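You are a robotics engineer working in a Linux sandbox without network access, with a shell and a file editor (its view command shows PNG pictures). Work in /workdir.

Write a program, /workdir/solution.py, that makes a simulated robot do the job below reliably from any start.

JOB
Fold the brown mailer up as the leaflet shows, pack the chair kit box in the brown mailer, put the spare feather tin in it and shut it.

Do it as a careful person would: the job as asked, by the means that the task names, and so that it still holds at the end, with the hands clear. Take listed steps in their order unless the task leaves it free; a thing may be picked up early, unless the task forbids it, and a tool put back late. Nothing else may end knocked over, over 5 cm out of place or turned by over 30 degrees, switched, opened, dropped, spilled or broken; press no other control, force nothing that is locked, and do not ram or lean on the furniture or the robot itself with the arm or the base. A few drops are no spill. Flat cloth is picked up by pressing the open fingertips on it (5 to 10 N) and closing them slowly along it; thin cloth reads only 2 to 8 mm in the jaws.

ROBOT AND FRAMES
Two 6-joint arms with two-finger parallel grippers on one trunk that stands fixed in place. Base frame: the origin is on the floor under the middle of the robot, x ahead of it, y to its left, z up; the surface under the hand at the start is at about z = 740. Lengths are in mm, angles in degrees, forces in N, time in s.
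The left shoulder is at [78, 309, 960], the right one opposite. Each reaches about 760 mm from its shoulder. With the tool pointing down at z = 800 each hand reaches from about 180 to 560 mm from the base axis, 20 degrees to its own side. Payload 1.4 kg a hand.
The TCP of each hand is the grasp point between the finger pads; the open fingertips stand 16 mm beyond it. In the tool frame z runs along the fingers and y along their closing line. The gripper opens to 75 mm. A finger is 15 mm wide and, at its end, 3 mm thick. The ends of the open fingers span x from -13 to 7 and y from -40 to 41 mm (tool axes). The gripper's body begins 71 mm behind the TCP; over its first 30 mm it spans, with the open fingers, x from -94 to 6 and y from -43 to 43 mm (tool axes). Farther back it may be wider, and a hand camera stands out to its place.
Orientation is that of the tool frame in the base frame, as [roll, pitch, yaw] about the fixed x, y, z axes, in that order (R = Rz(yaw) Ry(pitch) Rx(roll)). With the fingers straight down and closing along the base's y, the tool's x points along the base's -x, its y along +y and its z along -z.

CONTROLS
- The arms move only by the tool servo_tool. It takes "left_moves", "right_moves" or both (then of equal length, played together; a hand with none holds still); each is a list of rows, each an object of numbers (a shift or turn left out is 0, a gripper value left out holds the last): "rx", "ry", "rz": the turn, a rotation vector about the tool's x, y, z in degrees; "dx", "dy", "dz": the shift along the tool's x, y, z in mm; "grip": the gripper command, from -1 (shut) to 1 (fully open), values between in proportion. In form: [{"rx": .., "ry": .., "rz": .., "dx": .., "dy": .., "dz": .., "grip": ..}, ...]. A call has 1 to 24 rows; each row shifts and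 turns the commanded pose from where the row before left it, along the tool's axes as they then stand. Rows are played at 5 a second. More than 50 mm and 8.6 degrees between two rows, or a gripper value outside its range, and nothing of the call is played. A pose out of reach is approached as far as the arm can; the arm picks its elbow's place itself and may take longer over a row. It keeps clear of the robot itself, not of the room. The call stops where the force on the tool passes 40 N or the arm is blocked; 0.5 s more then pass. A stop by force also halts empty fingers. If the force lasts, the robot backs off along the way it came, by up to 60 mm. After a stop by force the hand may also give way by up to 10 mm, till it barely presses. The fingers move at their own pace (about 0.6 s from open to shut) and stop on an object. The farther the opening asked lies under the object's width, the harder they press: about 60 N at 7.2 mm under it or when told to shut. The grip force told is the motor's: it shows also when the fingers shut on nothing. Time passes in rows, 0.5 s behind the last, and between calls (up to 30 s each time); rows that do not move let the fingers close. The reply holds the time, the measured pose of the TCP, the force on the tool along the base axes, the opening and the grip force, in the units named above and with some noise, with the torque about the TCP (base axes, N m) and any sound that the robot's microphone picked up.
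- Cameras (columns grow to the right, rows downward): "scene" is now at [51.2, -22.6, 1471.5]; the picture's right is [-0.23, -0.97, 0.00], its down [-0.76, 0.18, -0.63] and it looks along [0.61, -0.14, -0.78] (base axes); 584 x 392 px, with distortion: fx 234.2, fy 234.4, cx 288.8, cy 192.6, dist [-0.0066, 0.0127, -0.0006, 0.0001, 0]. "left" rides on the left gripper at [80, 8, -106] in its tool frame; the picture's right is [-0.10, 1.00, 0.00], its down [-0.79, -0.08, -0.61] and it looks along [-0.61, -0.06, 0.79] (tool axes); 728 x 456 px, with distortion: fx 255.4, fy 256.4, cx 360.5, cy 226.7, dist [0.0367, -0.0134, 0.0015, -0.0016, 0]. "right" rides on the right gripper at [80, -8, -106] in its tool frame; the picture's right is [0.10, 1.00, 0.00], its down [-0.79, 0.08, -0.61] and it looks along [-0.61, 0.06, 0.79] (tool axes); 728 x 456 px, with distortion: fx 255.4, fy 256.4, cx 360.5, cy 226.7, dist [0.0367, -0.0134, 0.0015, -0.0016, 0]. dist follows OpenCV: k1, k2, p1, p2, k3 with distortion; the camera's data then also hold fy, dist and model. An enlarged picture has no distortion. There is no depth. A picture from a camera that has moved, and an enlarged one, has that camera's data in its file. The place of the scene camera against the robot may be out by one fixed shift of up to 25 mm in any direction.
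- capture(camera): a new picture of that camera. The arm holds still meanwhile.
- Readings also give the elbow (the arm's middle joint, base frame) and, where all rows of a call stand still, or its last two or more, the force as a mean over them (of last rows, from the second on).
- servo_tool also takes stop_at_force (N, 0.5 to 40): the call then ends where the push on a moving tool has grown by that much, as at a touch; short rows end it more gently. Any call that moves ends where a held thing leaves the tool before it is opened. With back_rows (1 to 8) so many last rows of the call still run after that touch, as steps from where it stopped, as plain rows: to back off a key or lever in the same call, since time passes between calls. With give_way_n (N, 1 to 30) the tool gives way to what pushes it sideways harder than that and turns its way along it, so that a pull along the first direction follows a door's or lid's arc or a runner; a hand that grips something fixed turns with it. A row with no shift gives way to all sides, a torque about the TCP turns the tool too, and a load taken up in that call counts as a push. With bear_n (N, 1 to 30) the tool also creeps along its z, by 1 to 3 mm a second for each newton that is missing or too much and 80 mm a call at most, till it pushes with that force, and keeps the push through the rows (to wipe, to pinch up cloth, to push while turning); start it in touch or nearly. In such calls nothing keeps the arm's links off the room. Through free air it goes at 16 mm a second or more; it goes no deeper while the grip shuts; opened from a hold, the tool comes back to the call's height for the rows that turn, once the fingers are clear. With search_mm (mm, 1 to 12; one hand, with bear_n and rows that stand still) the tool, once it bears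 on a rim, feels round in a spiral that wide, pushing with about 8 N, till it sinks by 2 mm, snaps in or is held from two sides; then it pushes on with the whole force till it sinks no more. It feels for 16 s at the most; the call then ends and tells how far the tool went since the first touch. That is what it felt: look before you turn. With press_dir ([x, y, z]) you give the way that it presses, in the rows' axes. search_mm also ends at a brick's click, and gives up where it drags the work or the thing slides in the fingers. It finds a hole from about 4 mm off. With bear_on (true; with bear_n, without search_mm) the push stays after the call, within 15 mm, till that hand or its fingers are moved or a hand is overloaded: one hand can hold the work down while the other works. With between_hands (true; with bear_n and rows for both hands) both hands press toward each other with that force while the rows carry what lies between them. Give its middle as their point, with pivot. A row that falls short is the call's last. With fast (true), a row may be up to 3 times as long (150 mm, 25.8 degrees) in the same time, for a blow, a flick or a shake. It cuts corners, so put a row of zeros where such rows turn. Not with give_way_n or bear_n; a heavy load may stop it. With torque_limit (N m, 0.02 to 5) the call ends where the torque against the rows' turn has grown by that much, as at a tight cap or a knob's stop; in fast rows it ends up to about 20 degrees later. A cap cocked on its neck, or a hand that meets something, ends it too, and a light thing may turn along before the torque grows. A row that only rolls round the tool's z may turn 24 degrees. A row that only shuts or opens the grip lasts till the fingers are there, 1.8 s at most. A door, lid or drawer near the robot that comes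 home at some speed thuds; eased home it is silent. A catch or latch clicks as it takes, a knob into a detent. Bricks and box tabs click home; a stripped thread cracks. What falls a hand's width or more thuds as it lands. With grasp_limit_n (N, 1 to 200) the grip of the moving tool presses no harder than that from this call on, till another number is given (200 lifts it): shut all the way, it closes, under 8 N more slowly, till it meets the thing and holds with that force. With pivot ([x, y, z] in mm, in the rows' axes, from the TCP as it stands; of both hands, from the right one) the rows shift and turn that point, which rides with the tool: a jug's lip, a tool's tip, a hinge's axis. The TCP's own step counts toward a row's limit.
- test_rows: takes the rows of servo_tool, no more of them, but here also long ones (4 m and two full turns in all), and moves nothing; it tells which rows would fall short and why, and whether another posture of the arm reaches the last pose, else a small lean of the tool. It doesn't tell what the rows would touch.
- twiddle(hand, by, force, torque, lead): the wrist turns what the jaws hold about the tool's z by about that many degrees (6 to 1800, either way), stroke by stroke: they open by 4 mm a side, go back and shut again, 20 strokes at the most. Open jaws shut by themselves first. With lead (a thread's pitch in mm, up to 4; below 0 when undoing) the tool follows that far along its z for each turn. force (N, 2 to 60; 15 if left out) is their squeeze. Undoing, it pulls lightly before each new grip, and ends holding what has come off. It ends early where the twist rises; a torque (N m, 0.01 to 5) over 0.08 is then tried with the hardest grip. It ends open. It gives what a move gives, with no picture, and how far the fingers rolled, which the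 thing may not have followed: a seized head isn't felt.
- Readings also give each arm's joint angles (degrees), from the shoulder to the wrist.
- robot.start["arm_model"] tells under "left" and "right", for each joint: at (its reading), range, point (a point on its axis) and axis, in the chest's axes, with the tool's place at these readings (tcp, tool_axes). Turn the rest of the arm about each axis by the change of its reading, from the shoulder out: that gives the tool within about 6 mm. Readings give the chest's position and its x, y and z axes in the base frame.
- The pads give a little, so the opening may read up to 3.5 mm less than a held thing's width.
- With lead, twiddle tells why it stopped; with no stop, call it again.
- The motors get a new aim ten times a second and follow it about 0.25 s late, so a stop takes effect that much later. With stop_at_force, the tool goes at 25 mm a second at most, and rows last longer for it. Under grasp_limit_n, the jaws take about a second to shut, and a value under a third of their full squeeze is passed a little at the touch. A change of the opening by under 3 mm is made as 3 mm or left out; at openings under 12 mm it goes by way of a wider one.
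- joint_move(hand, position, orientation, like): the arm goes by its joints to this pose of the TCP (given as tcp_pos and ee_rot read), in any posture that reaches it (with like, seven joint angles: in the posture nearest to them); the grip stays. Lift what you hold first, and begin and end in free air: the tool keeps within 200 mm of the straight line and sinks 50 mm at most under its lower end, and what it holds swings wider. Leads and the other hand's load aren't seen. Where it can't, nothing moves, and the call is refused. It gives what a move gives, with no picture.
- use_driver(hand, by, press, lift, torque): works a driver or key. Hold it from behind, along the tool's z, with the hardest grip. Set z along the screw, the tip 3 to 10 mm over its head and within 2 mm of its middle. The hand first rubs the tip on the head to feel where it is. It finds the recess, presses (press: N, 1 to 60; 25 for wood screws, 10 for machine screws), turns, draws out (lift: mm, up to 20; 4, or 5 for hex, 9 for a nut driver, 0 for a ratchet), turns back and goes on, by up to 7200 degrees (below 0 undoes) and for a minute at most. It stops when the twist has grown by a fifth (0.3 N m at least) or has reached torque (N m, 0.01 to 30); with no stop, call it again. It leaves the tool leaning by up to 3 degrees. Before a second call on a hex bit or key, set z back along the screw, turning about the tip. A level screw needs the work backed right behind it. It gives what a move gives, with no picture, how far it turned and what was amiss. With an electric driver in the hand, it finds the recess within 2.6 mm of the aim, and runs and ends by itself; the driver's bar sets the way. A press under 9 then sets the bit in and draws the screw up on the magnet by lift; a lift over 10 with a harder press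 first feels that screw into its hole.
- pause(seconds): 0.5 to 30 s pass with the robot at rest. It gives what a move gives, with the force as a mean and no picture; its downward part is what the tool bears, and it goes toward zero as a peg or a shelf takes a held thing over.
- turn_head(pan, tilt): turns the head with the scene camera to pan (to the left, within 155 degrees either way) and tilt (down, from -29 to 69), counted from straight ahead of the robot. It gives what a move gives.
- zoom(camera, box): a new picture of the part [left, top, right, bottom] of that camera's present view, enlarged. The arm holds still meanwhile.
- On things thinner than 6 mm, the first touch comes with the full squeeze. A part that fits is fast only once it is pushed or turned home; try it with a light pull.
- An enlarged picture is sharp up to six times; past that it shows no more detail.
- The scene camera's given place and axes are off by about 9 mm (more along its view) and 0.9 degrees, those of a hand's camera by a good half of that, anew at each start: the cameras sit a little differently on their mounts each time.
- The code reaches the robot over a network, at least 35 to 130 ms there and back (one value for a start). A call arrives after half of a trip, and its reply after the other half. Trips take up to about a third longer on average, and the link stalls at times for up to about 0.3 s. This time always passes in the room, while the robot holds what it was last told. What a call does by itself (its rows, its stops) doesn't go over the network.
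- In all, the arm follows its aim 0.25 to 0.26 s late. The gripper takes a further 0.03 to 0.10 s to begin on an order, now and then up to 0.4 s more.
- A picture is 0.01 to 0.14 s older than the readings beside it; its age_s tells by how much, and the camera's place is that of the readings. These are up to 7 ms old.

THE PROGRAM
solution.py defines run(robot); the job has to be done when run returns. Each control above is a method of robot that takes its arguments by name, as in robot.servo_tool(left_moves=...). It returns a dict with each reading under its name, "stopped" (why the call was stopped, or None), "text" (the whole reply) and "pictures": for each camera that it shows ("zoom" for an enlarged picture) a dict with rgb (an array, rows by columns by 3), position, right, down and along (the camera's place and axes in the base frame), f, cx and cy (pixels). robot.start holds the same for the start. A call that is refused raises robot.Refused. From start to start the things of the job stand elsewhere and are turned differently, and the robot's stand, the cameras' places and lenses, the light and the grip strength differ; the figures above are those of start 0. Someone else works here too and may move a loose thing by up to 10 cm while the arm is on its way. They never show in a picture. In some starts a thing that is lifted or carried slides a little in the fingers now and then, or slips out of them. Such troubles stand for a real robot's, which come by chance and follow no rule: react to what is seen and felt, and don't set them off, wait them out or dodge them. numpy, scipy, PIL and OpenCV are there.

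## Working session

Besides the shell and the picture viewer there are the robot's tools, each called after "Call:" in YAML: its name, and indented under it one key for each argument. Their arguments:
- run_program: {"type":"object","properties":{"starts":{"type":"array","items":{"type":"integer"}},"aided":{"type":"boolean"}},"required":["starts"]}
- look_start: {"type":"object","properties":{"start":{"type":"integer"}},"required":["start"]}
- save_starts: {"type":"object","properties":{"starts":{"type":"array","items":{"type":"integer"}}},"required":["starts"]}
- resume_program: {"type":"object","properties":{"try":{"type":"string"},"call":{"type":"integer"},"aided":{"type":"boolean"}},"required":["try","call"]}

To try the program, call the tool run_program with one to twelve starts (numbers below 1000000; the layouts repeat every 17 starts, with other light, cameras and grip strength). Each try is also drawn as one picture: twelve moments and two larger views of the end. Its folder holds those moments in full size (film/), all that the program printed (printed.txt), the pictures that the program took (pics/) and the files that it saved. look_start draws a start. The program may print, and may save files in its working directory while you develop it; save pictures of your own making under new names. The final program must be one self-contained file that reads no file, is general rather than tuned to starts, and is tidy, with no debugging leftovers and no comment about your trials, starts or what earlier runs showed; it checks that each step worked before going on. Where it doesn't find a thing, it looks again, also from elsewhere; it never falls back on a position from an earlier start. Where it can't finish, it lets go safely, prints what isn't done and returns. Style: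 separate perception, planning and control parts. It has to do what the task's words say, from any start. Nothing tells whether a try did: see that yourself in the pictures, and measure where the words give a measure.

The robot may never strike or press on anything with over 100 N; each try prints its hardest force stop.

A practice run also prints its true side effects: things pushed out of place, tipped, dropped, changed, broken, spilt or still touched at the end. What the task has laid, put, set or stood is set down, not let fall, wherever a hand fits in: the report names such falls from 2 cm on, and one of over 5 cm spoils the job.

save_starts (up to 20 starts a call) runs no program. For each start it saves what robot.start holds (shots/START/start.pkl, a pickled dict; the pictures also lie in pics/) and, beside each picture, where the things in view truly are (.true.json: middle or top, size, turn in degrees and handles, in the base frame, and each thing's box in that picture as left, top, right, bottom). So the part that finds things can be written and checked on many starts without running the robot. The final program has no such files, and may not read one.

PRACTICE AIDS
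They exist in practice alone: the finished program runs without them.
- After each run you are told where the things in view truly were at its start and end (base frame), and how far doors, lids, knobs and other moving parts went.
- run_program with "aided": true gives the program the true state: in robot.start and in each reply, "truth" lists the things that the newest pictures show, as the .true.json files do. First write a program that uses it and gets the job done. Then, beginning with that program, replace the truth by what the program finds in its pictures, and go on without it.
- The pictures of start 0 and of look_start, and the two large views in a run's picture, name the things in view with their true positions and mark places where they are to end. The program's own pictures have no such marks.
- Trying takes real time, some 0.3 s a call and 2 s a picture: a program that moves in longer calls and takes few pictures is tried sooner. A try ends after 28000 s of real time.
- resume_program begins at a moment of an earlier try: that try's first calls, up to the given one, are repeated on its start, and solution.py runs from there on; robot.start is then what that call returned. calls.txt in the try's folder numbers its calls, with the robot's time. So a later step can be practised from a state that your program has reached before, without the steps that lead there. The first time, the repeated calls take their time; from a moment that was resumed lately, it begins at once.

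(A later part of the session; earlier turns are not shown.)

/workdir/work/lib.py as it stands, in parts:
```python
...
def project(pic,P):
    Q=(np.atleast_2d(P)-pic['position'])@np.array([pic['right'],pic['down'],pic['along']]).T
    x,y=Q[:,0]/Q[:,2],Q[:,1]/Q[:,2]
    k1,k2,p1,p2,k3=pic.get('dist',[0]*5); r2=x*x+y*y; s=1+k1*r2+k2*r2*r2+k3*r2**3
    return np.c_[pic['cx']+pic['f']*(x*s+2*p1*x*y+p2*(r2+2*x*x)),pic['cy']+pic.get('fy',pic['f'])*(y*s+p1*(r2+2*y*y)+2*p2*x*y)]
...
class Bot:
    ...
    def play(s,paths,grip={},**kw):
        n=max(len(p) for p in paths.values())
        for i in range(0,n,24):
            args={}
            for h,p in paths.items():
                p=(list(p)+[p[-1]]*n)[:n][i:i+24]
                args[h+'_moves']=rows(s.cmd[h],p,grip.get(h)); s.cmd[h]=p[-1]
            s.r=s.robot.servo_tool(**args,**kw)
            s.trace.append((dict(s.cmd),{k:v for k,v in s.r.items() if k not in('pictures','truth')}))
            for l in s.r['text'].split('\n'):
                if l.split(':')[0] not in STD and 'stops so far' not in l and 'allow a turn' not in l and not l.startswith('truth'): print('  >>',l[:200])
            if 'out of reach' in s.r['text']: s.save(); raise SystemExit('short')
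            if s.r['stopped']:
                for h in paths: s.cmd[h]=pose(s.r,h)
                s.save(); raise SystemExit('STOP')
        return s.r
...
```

View /workdir/work/m1.png

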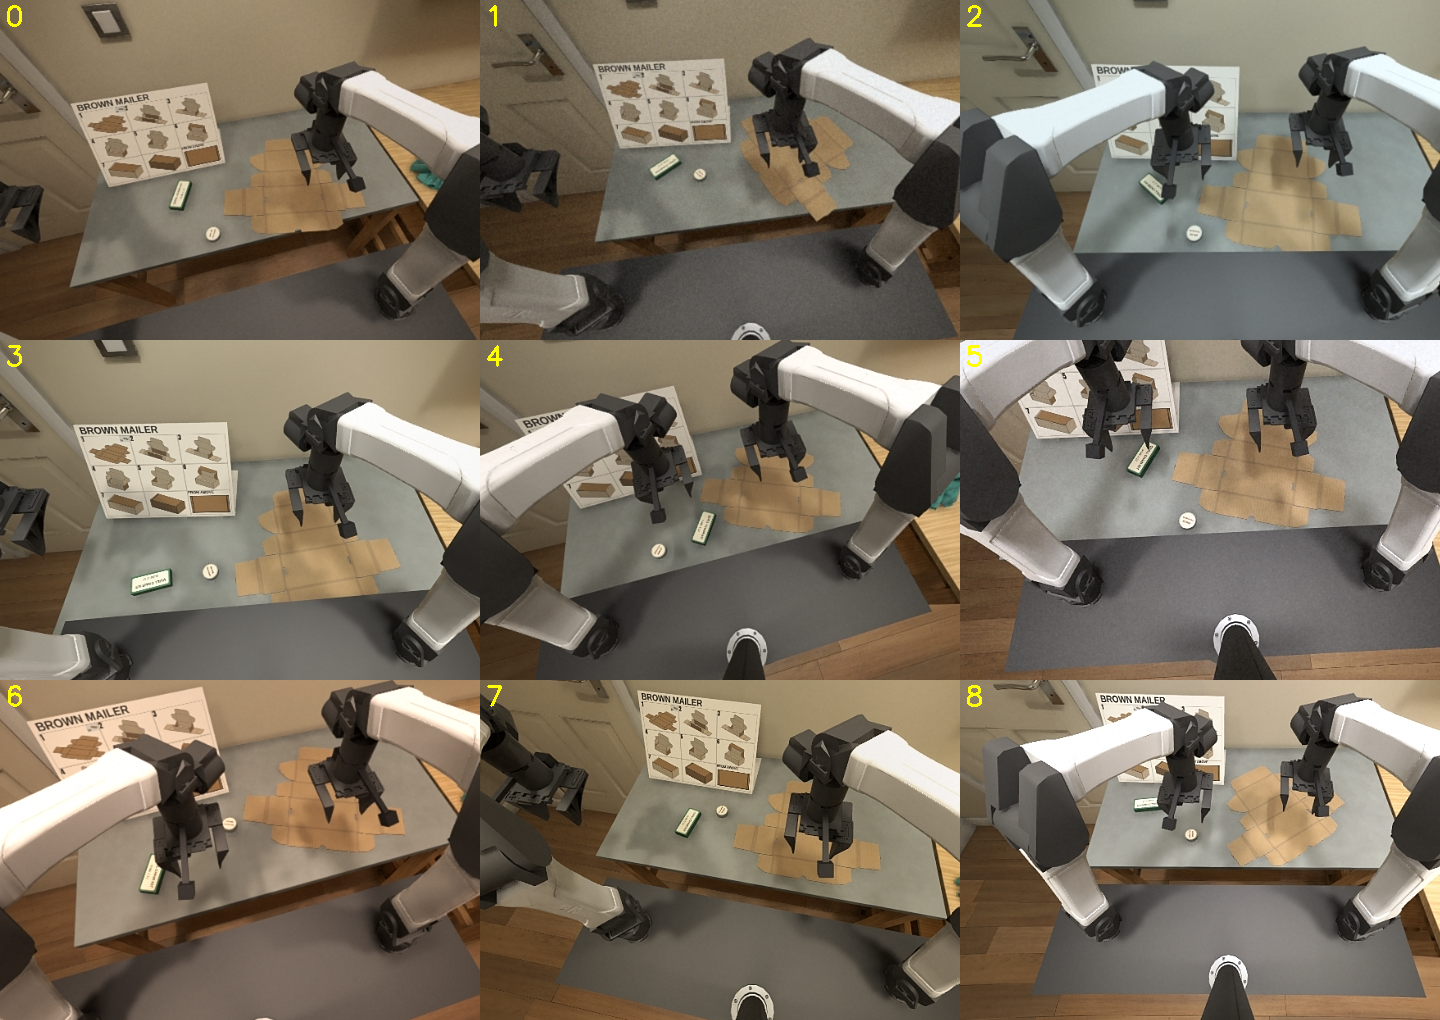

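View /workdir/work/m2.png

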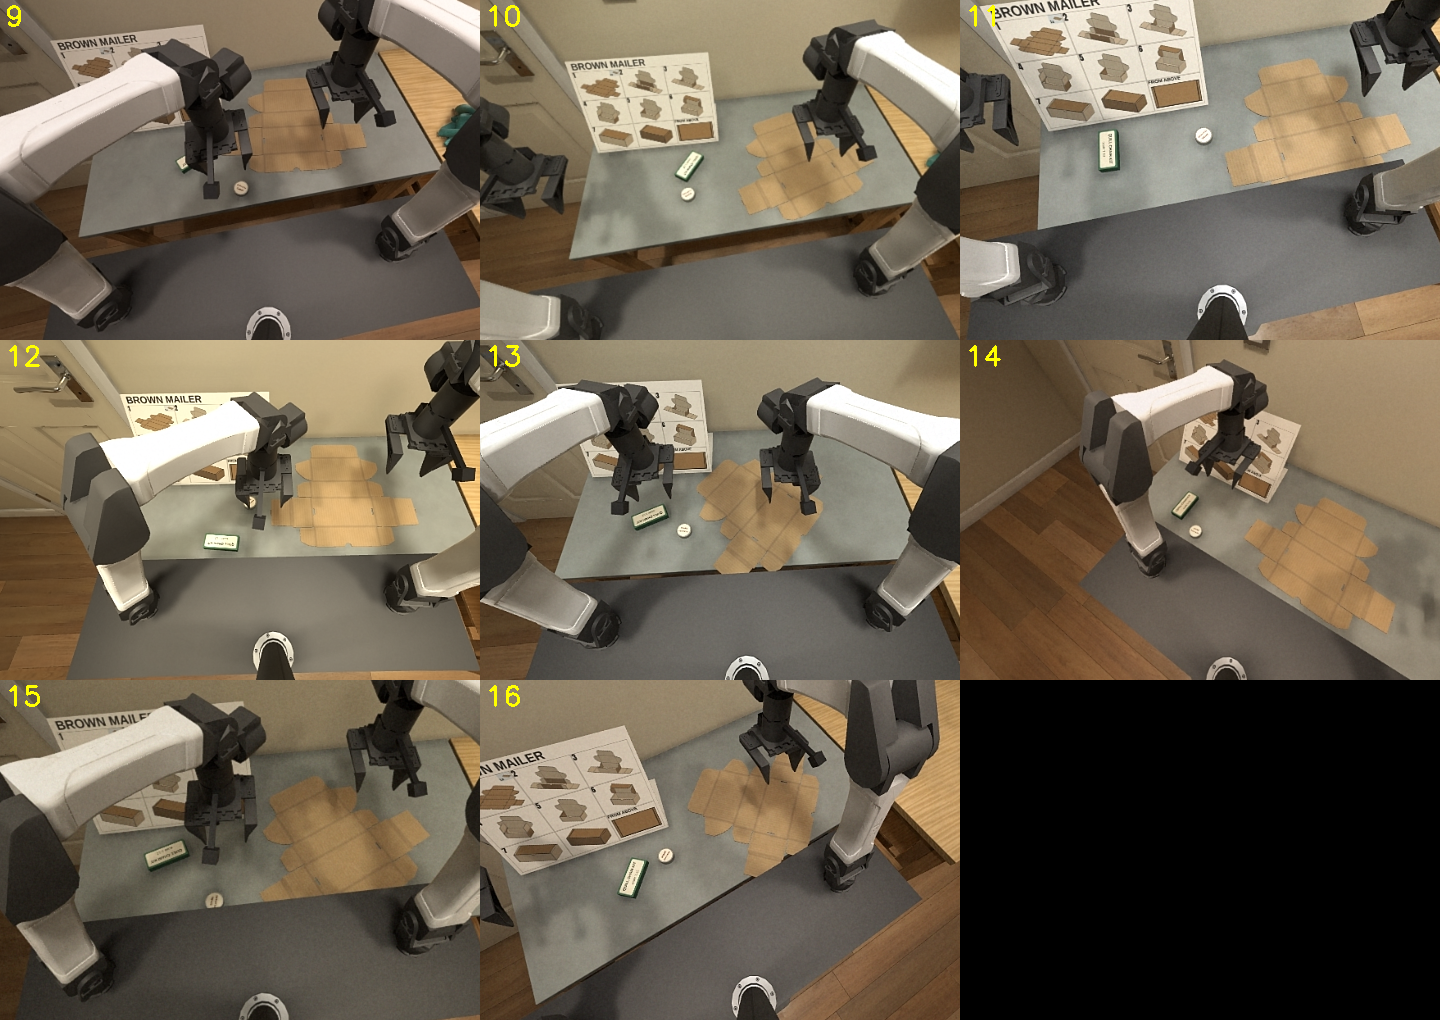

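```bash
cd /workdir/work; cat > t.py <<'EOF'
from lib import *
ims=[]
for s in range(17):
    p=pickle.load(open(f'../shots/{s}/start.pkl','rb'))['pictures']['scene']
    xs=np.arange(900,50,-3.);ys=np.arange(700,-700,-3.);Xg,Yg=np.meshgrid(xs,ys,indexing='ij')
    px=project(p,np.c_[Xg.ravel(),Yg.ravel(),np.full(Xg.size,740)]).reshape(*Xg.shape,2).astype(np.float32)
    im=cv2.remap(np.ascontiguousarray(p['rgb'][...,::-1]),px[...,0],px[...,1],cv2.INTER_LINEAR)
    for x in range(100,900,100): im[int((900-x)/3),::3]=(0,0,255) if x==500 else (255,0,0)
    for y in range(-600,700,100): im[::3,int((700-y)/3)]=(0,0,255) if y==0 else (255,0,0)
    cv2.putText(im,str(s),(5,25),0,.9,(0,255,255),2);ims.append(im)
ims.append(ims[0]*0)
cv2.imwrite('m1.png',np.vstack([np.hstack(ims[3*i:3*i+3]) for i in range(6)]))
EOF
python3 t.py
```

```text
(no output)
```

View /workdir/work/m1.png

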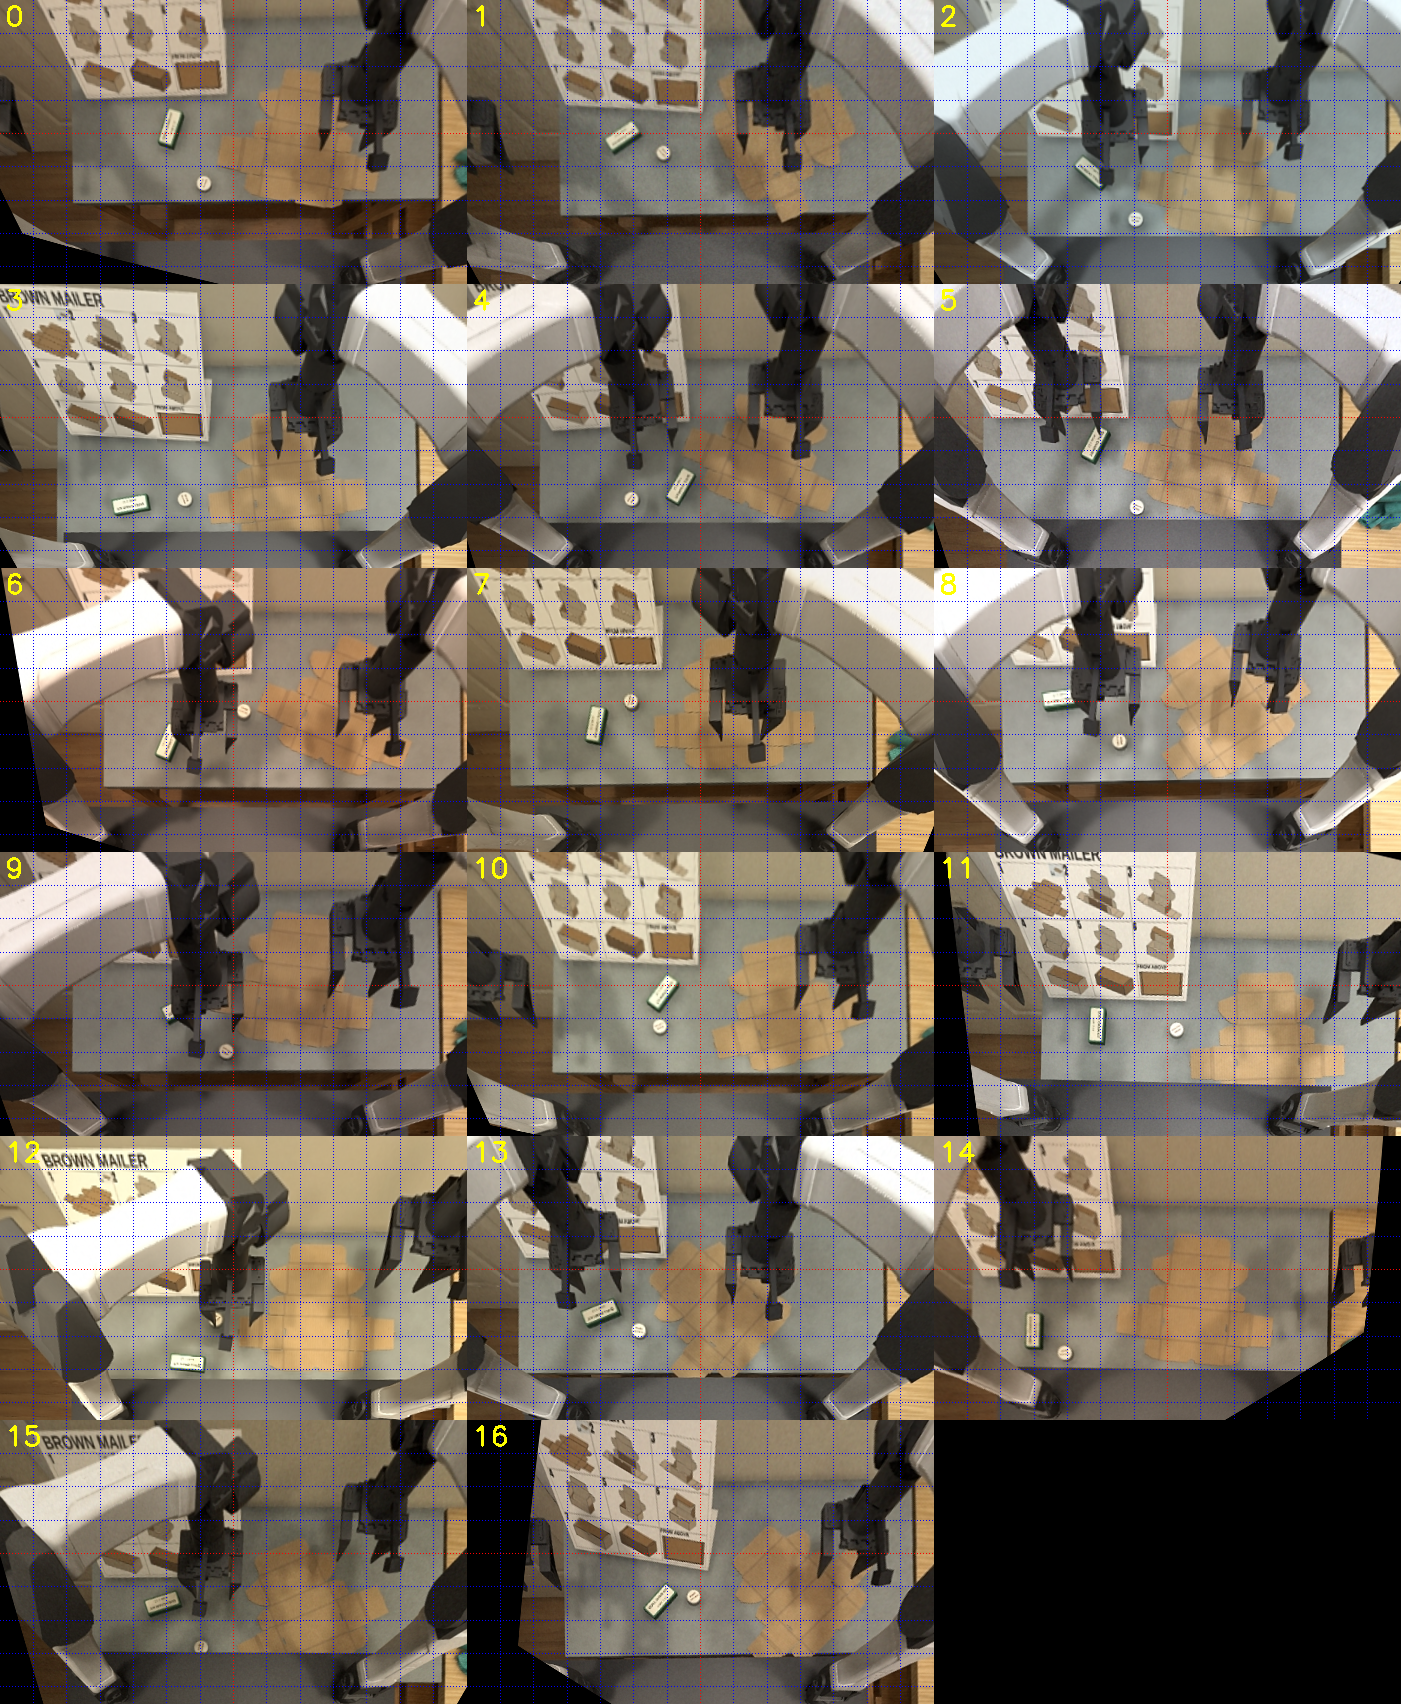

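```bash
cd /workdir; ls; ls work; wc -l work/*.py
```

```text
pics
runs
shots
solution.py
start0
work
base.py
cal.py
cal5.pkl
e1.py
fast.py
geom.py
kin.py
last.sh
lib.py
m1.png
m2.png
mk.sh
mont.py
rect_raw.png
t.py
vis.py
z.sh
  100 work/base.py
  317 work/cal.py
    8 work/e1.py
  143 work/fast.py
  122 work/geom.py
   24 work/kin.py
  417 work/lib.py
   15 work/mont.py
   12 work/t.py
   52 work/vis.py
 1210 total
```

```bash
cd /workdir/work; cat base.py; cat mk.sh; cat z.sh
```

```text
import numpy as np, cv2, pickle
from scipy.spatial.transform import Rotation as Rot
np.set_printoptions(precision=1,suppress=True,linewidth=170)
def unit(v):
    v=np.asarray(v,float); return v/np.linalg.norm(v)
def rot(axis,deg): return Rot.from_rotvec(unit(axis)*np.radians(deg)).as_matrix()
def rpy(a): return Rot.from_euler('xyz',a,degrees=True).as_matrix()
def rvec(R): return np.degrees(Rot.from_matrix(R).as_rotvec())
def frame(z,x):
    z=unit(z); x=np.asarray(x,float); x=unit(x-z*(x@z)); return np.c_[x,np.cross(z,x),z]
X,Y,Z=np.eye(3)
DOWN=frame(-Z,-X)
SIDE={'left':1,'right':-1}
LIM=np.array([[-148,173],[-88,118],[2,175],[-88,88],[2,178],[-118,118]],float)
def fk(h,q,full=False):
    s=SIDE[h]
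    R1=rot(Z,-s*q[0]); p2=np.array([60,300*s,960.])+R1@[20,0,0]
    R2=R1@rot(Y,q[1]); p3=p2+R2@[0,0,264]
    R3=R2@rot(Y,q[2]-90); p4=p3+R3@[245,0,60]
    R4=R3@rot(Y,q[3]); p5=p4+R4@[74,0,0]
    R5=R4@rot(Z,s*(q[4]-90)); R6=R5@rot(X,-s*q[5]); R=R6@np.array([[0,0,1],[0,1,0],[-1,0,0.]])
    p=p5+R@[44,0,166.3]
    if full: return p,R,np.array([[60,300*s,960.],p2,p3,p4,p5,p5]),np.array([-s*Z,R1@Y,R1@Y,R1@Y,s*R4@Z,-s*R5@X])
    return p,R
def ik(h,p,R):
    s=SIDE[h]; W=p-R@[44,0,166.3]-[60,300*s,960.]
    a=np.degrees(np.arctan2(W[1],W[0])); R1=rot(Z,a); z=R1.T@R[:,2]
    yaw=np.degrees(np.arcsin(np.clip(z[1],-1,1))); th=np.degrees(np.arctan2(-z[2],z[0]))
    r=np.hypot(W[0],W[1])-20-74*np.cos(np.radians(th)); zz=W[2]+74*np.sin(np.radians(th))
    d=np.hypot(r,zz); L1=264; L2=np.hypot(245,60)
    if d>L1+L2-1: return None
    e=np.degrees(np.arccos((L1*L1+L2*L2-d*d)/(2*L1*L2))); b=np.degrees(np.arccos((L1*L1+d*d-L2*L2)/(2*L1*d)))
    q2=np.degrees(np.arctan2(r,zz))-b; q3=180-e+np.degrees(np.arctan2(60,245)); q4=th-q2-(q3-90)
    q4=(q4+180)%360-180
    R5=R1@rot(Y,th)@rot(Z,yaw); M=R5.T@R@np.array([[0,0,1],[0,1,0],[-1,0,0.]]).T
    q6=-s*np.degrees(np.arctan2(M[2,1],M[1,1]))
    return np.array([-s*a,q2,q3,q4,90+s*yaw,q6])
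def margin(h,p,R):
    q=ik(h,p,R)
    return -99 if q is None else min((q-LIM[:,0]).min(),(LIM[:,1]-q).min())
def joints(r,h): return np.array(r[h+'_joint angles'])[[0,1,3,4,5,6]]
def pose(r,h): return np.array(r[h+'_tcp_pos']),rpy(r[h+'_ee_rot'])
def interp(a,b,step=30,turn=7,n=None):
    v=rvec(a[1].T@b[1])
    n=n or max(1,int(np.ceil(max(np.linalg.norm(b[0]-a[0])/step,np.linalg.norm(v)/turn))))
    return [(a[0]+(b[0]-a[0])*k/n,a[1]@Rot.from_rotvec(np.radians(v)*k/n).as_matrix()) for k in range(1,n+1)]
def rows(a,path,grip=None):
    out=[]
    for b in path:
        d=a[1].T@(b[0]-a[0]); v=rvec(a[1].T@b[1])
        r=dict(zip(['dx','dy','dz','rx','ry','rz'],map(float,np.r_[d,v])))
        if grip is not None: r['grip']=grip
        out.append(r); a=b
    return out
def project(pic,P):
    Q=(np.atleast_2d(P)-pic['position'])@np.array([pic['right'],pic['down'],pic['along']]).T
    x,y=Q[:,0]/Q[:,2],Q[:,1]/Q[:,2]
    k1,k2,p1,p2,k3=pic.get('dist',[0]*5); r2=x*x+y*y; s=1+k1*r2+k2*r2*r2+k3*r2**3
    return np.c_[pic['cx']+pic['f']*(x*s+2*p1*x*y+p2*(r2+2*x*x)),pic['cy']+pic.get('fy',pic['f'])*(y*s+p1*(r2+2*y*y)+2*p2*x*y)]
def euler(R): return Rot.from_matrix(R).as_euler('xyz',degrees=True).tolist()
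STD={h+'_'+k for h in SIDE for k in ['tcp_pos','ee_rot','force','ft_torque','width','gripper_force','joint angles','elbow','mean force']}|{'time_s','chest position','chest axes','head pan, tilt'}
class Bot:
    def __init__(s,robot):
        s.robot=robot; s.r=robot.start
        if 'left_tcp_pos' not in s.r: s.r=robot.pause(seconds=.5)
        s.cmd={h:pose(s.r,h) for h in SIDE}; s.log=[]; s.trace=[]
    def play(s,paths,grip={},**kw):
        n=max(len(p) for p in paths.values())
        for i in range(0,n,24):
            args={}
            for h,p in paths.items():
                p=(list(p)+[p[-1]]*n)[:n][i:i+24]
                args[h+'_moves']=rows(s.cmd[h],p,grip.get(h)); s.cmd[h]=p[-1]
            s.r=s.robot.servo_tool(**args,**kw)
            s.trace.append((dict(s.cmd),{k:v for k,v in s.r.items() if k not in('pictures','truth')}))
            for l in s.r['text'].split('\n'):
                if l.split(':')[0] not in STD and 'stops so far' not in l and 'allow a turn' not in l and not l.startswith('truth'): print('  >>',l[:200])
            if 'out of reach' in s.r['text']: s.save(); raise SystemExit('short')
            if s.r['stopped']:
                for h in paths: s.cmd[h]=pose(s.r,h)
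                s.save(); raise SystemExit('STOP')
        return s.r
    def go(s,h,p,R=None,grip=None,step=30,turn=7,**kw):
        R=s.cmd[h][1] if R is None else R
        return s.play({h:interp(s.cmd[h],(np.array(p,float),R),step,turn)},{h:grip},**kw)
    def gojoint(s,h,p,R,grip=None):
        q0=ik(h,*s.cmd[h]);q1=ik(h,np.array(p,float),R)
        n=1
        while True:
            path=[fk(h,q0+(q1-q0)*k/n) for k in range(n+1)]
            if all(np.linalg.norm(a[0]-b[0])<40 and np.linalg.norm(rvec(a[1].T@b[1]))<8 for a,b in zip(path,path[1:])): break
            n+=1
        return s.play({h:path[1:]},{h:grip})
    def shot(s,cam,box=None,tag=''):
        r=s.robot.capture(camera=cam) if box is None else s.robot.zoom(camera=cam,box=[float(b) for b in box])
        pic=list(r['pictures'].values())[0]
        s.log.append(dict(cam=cam,tag=tag,pic=pic,r={k:v for k,v in s.r.items() if k!='pictures'},truth=r.get('truth')))
        s.truth=r.get('truth')
        return pic
    def save(s): pickle.dump(s.log,open('log.pkl','wb')); pickle.dump(s.trace,open('trace.pkl','wb'))
cd /workdir; cat work/base.py work/cal.py > work/lib.py; (cat work/lib.py; tail -n +2 work/fast.py; cat work/e1.py) > solution.py; python3 -c "import ast;ast.parse(open('solution.py').read())"
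cd /workdir; d=$(ls -d runs/*/ | tail -1); python3 work/mont.py work/m1.png ${1:-4} ${2:-0.7} $d/pics/*${3:-zoom}.png; tail -1 $d/calls.txt
```

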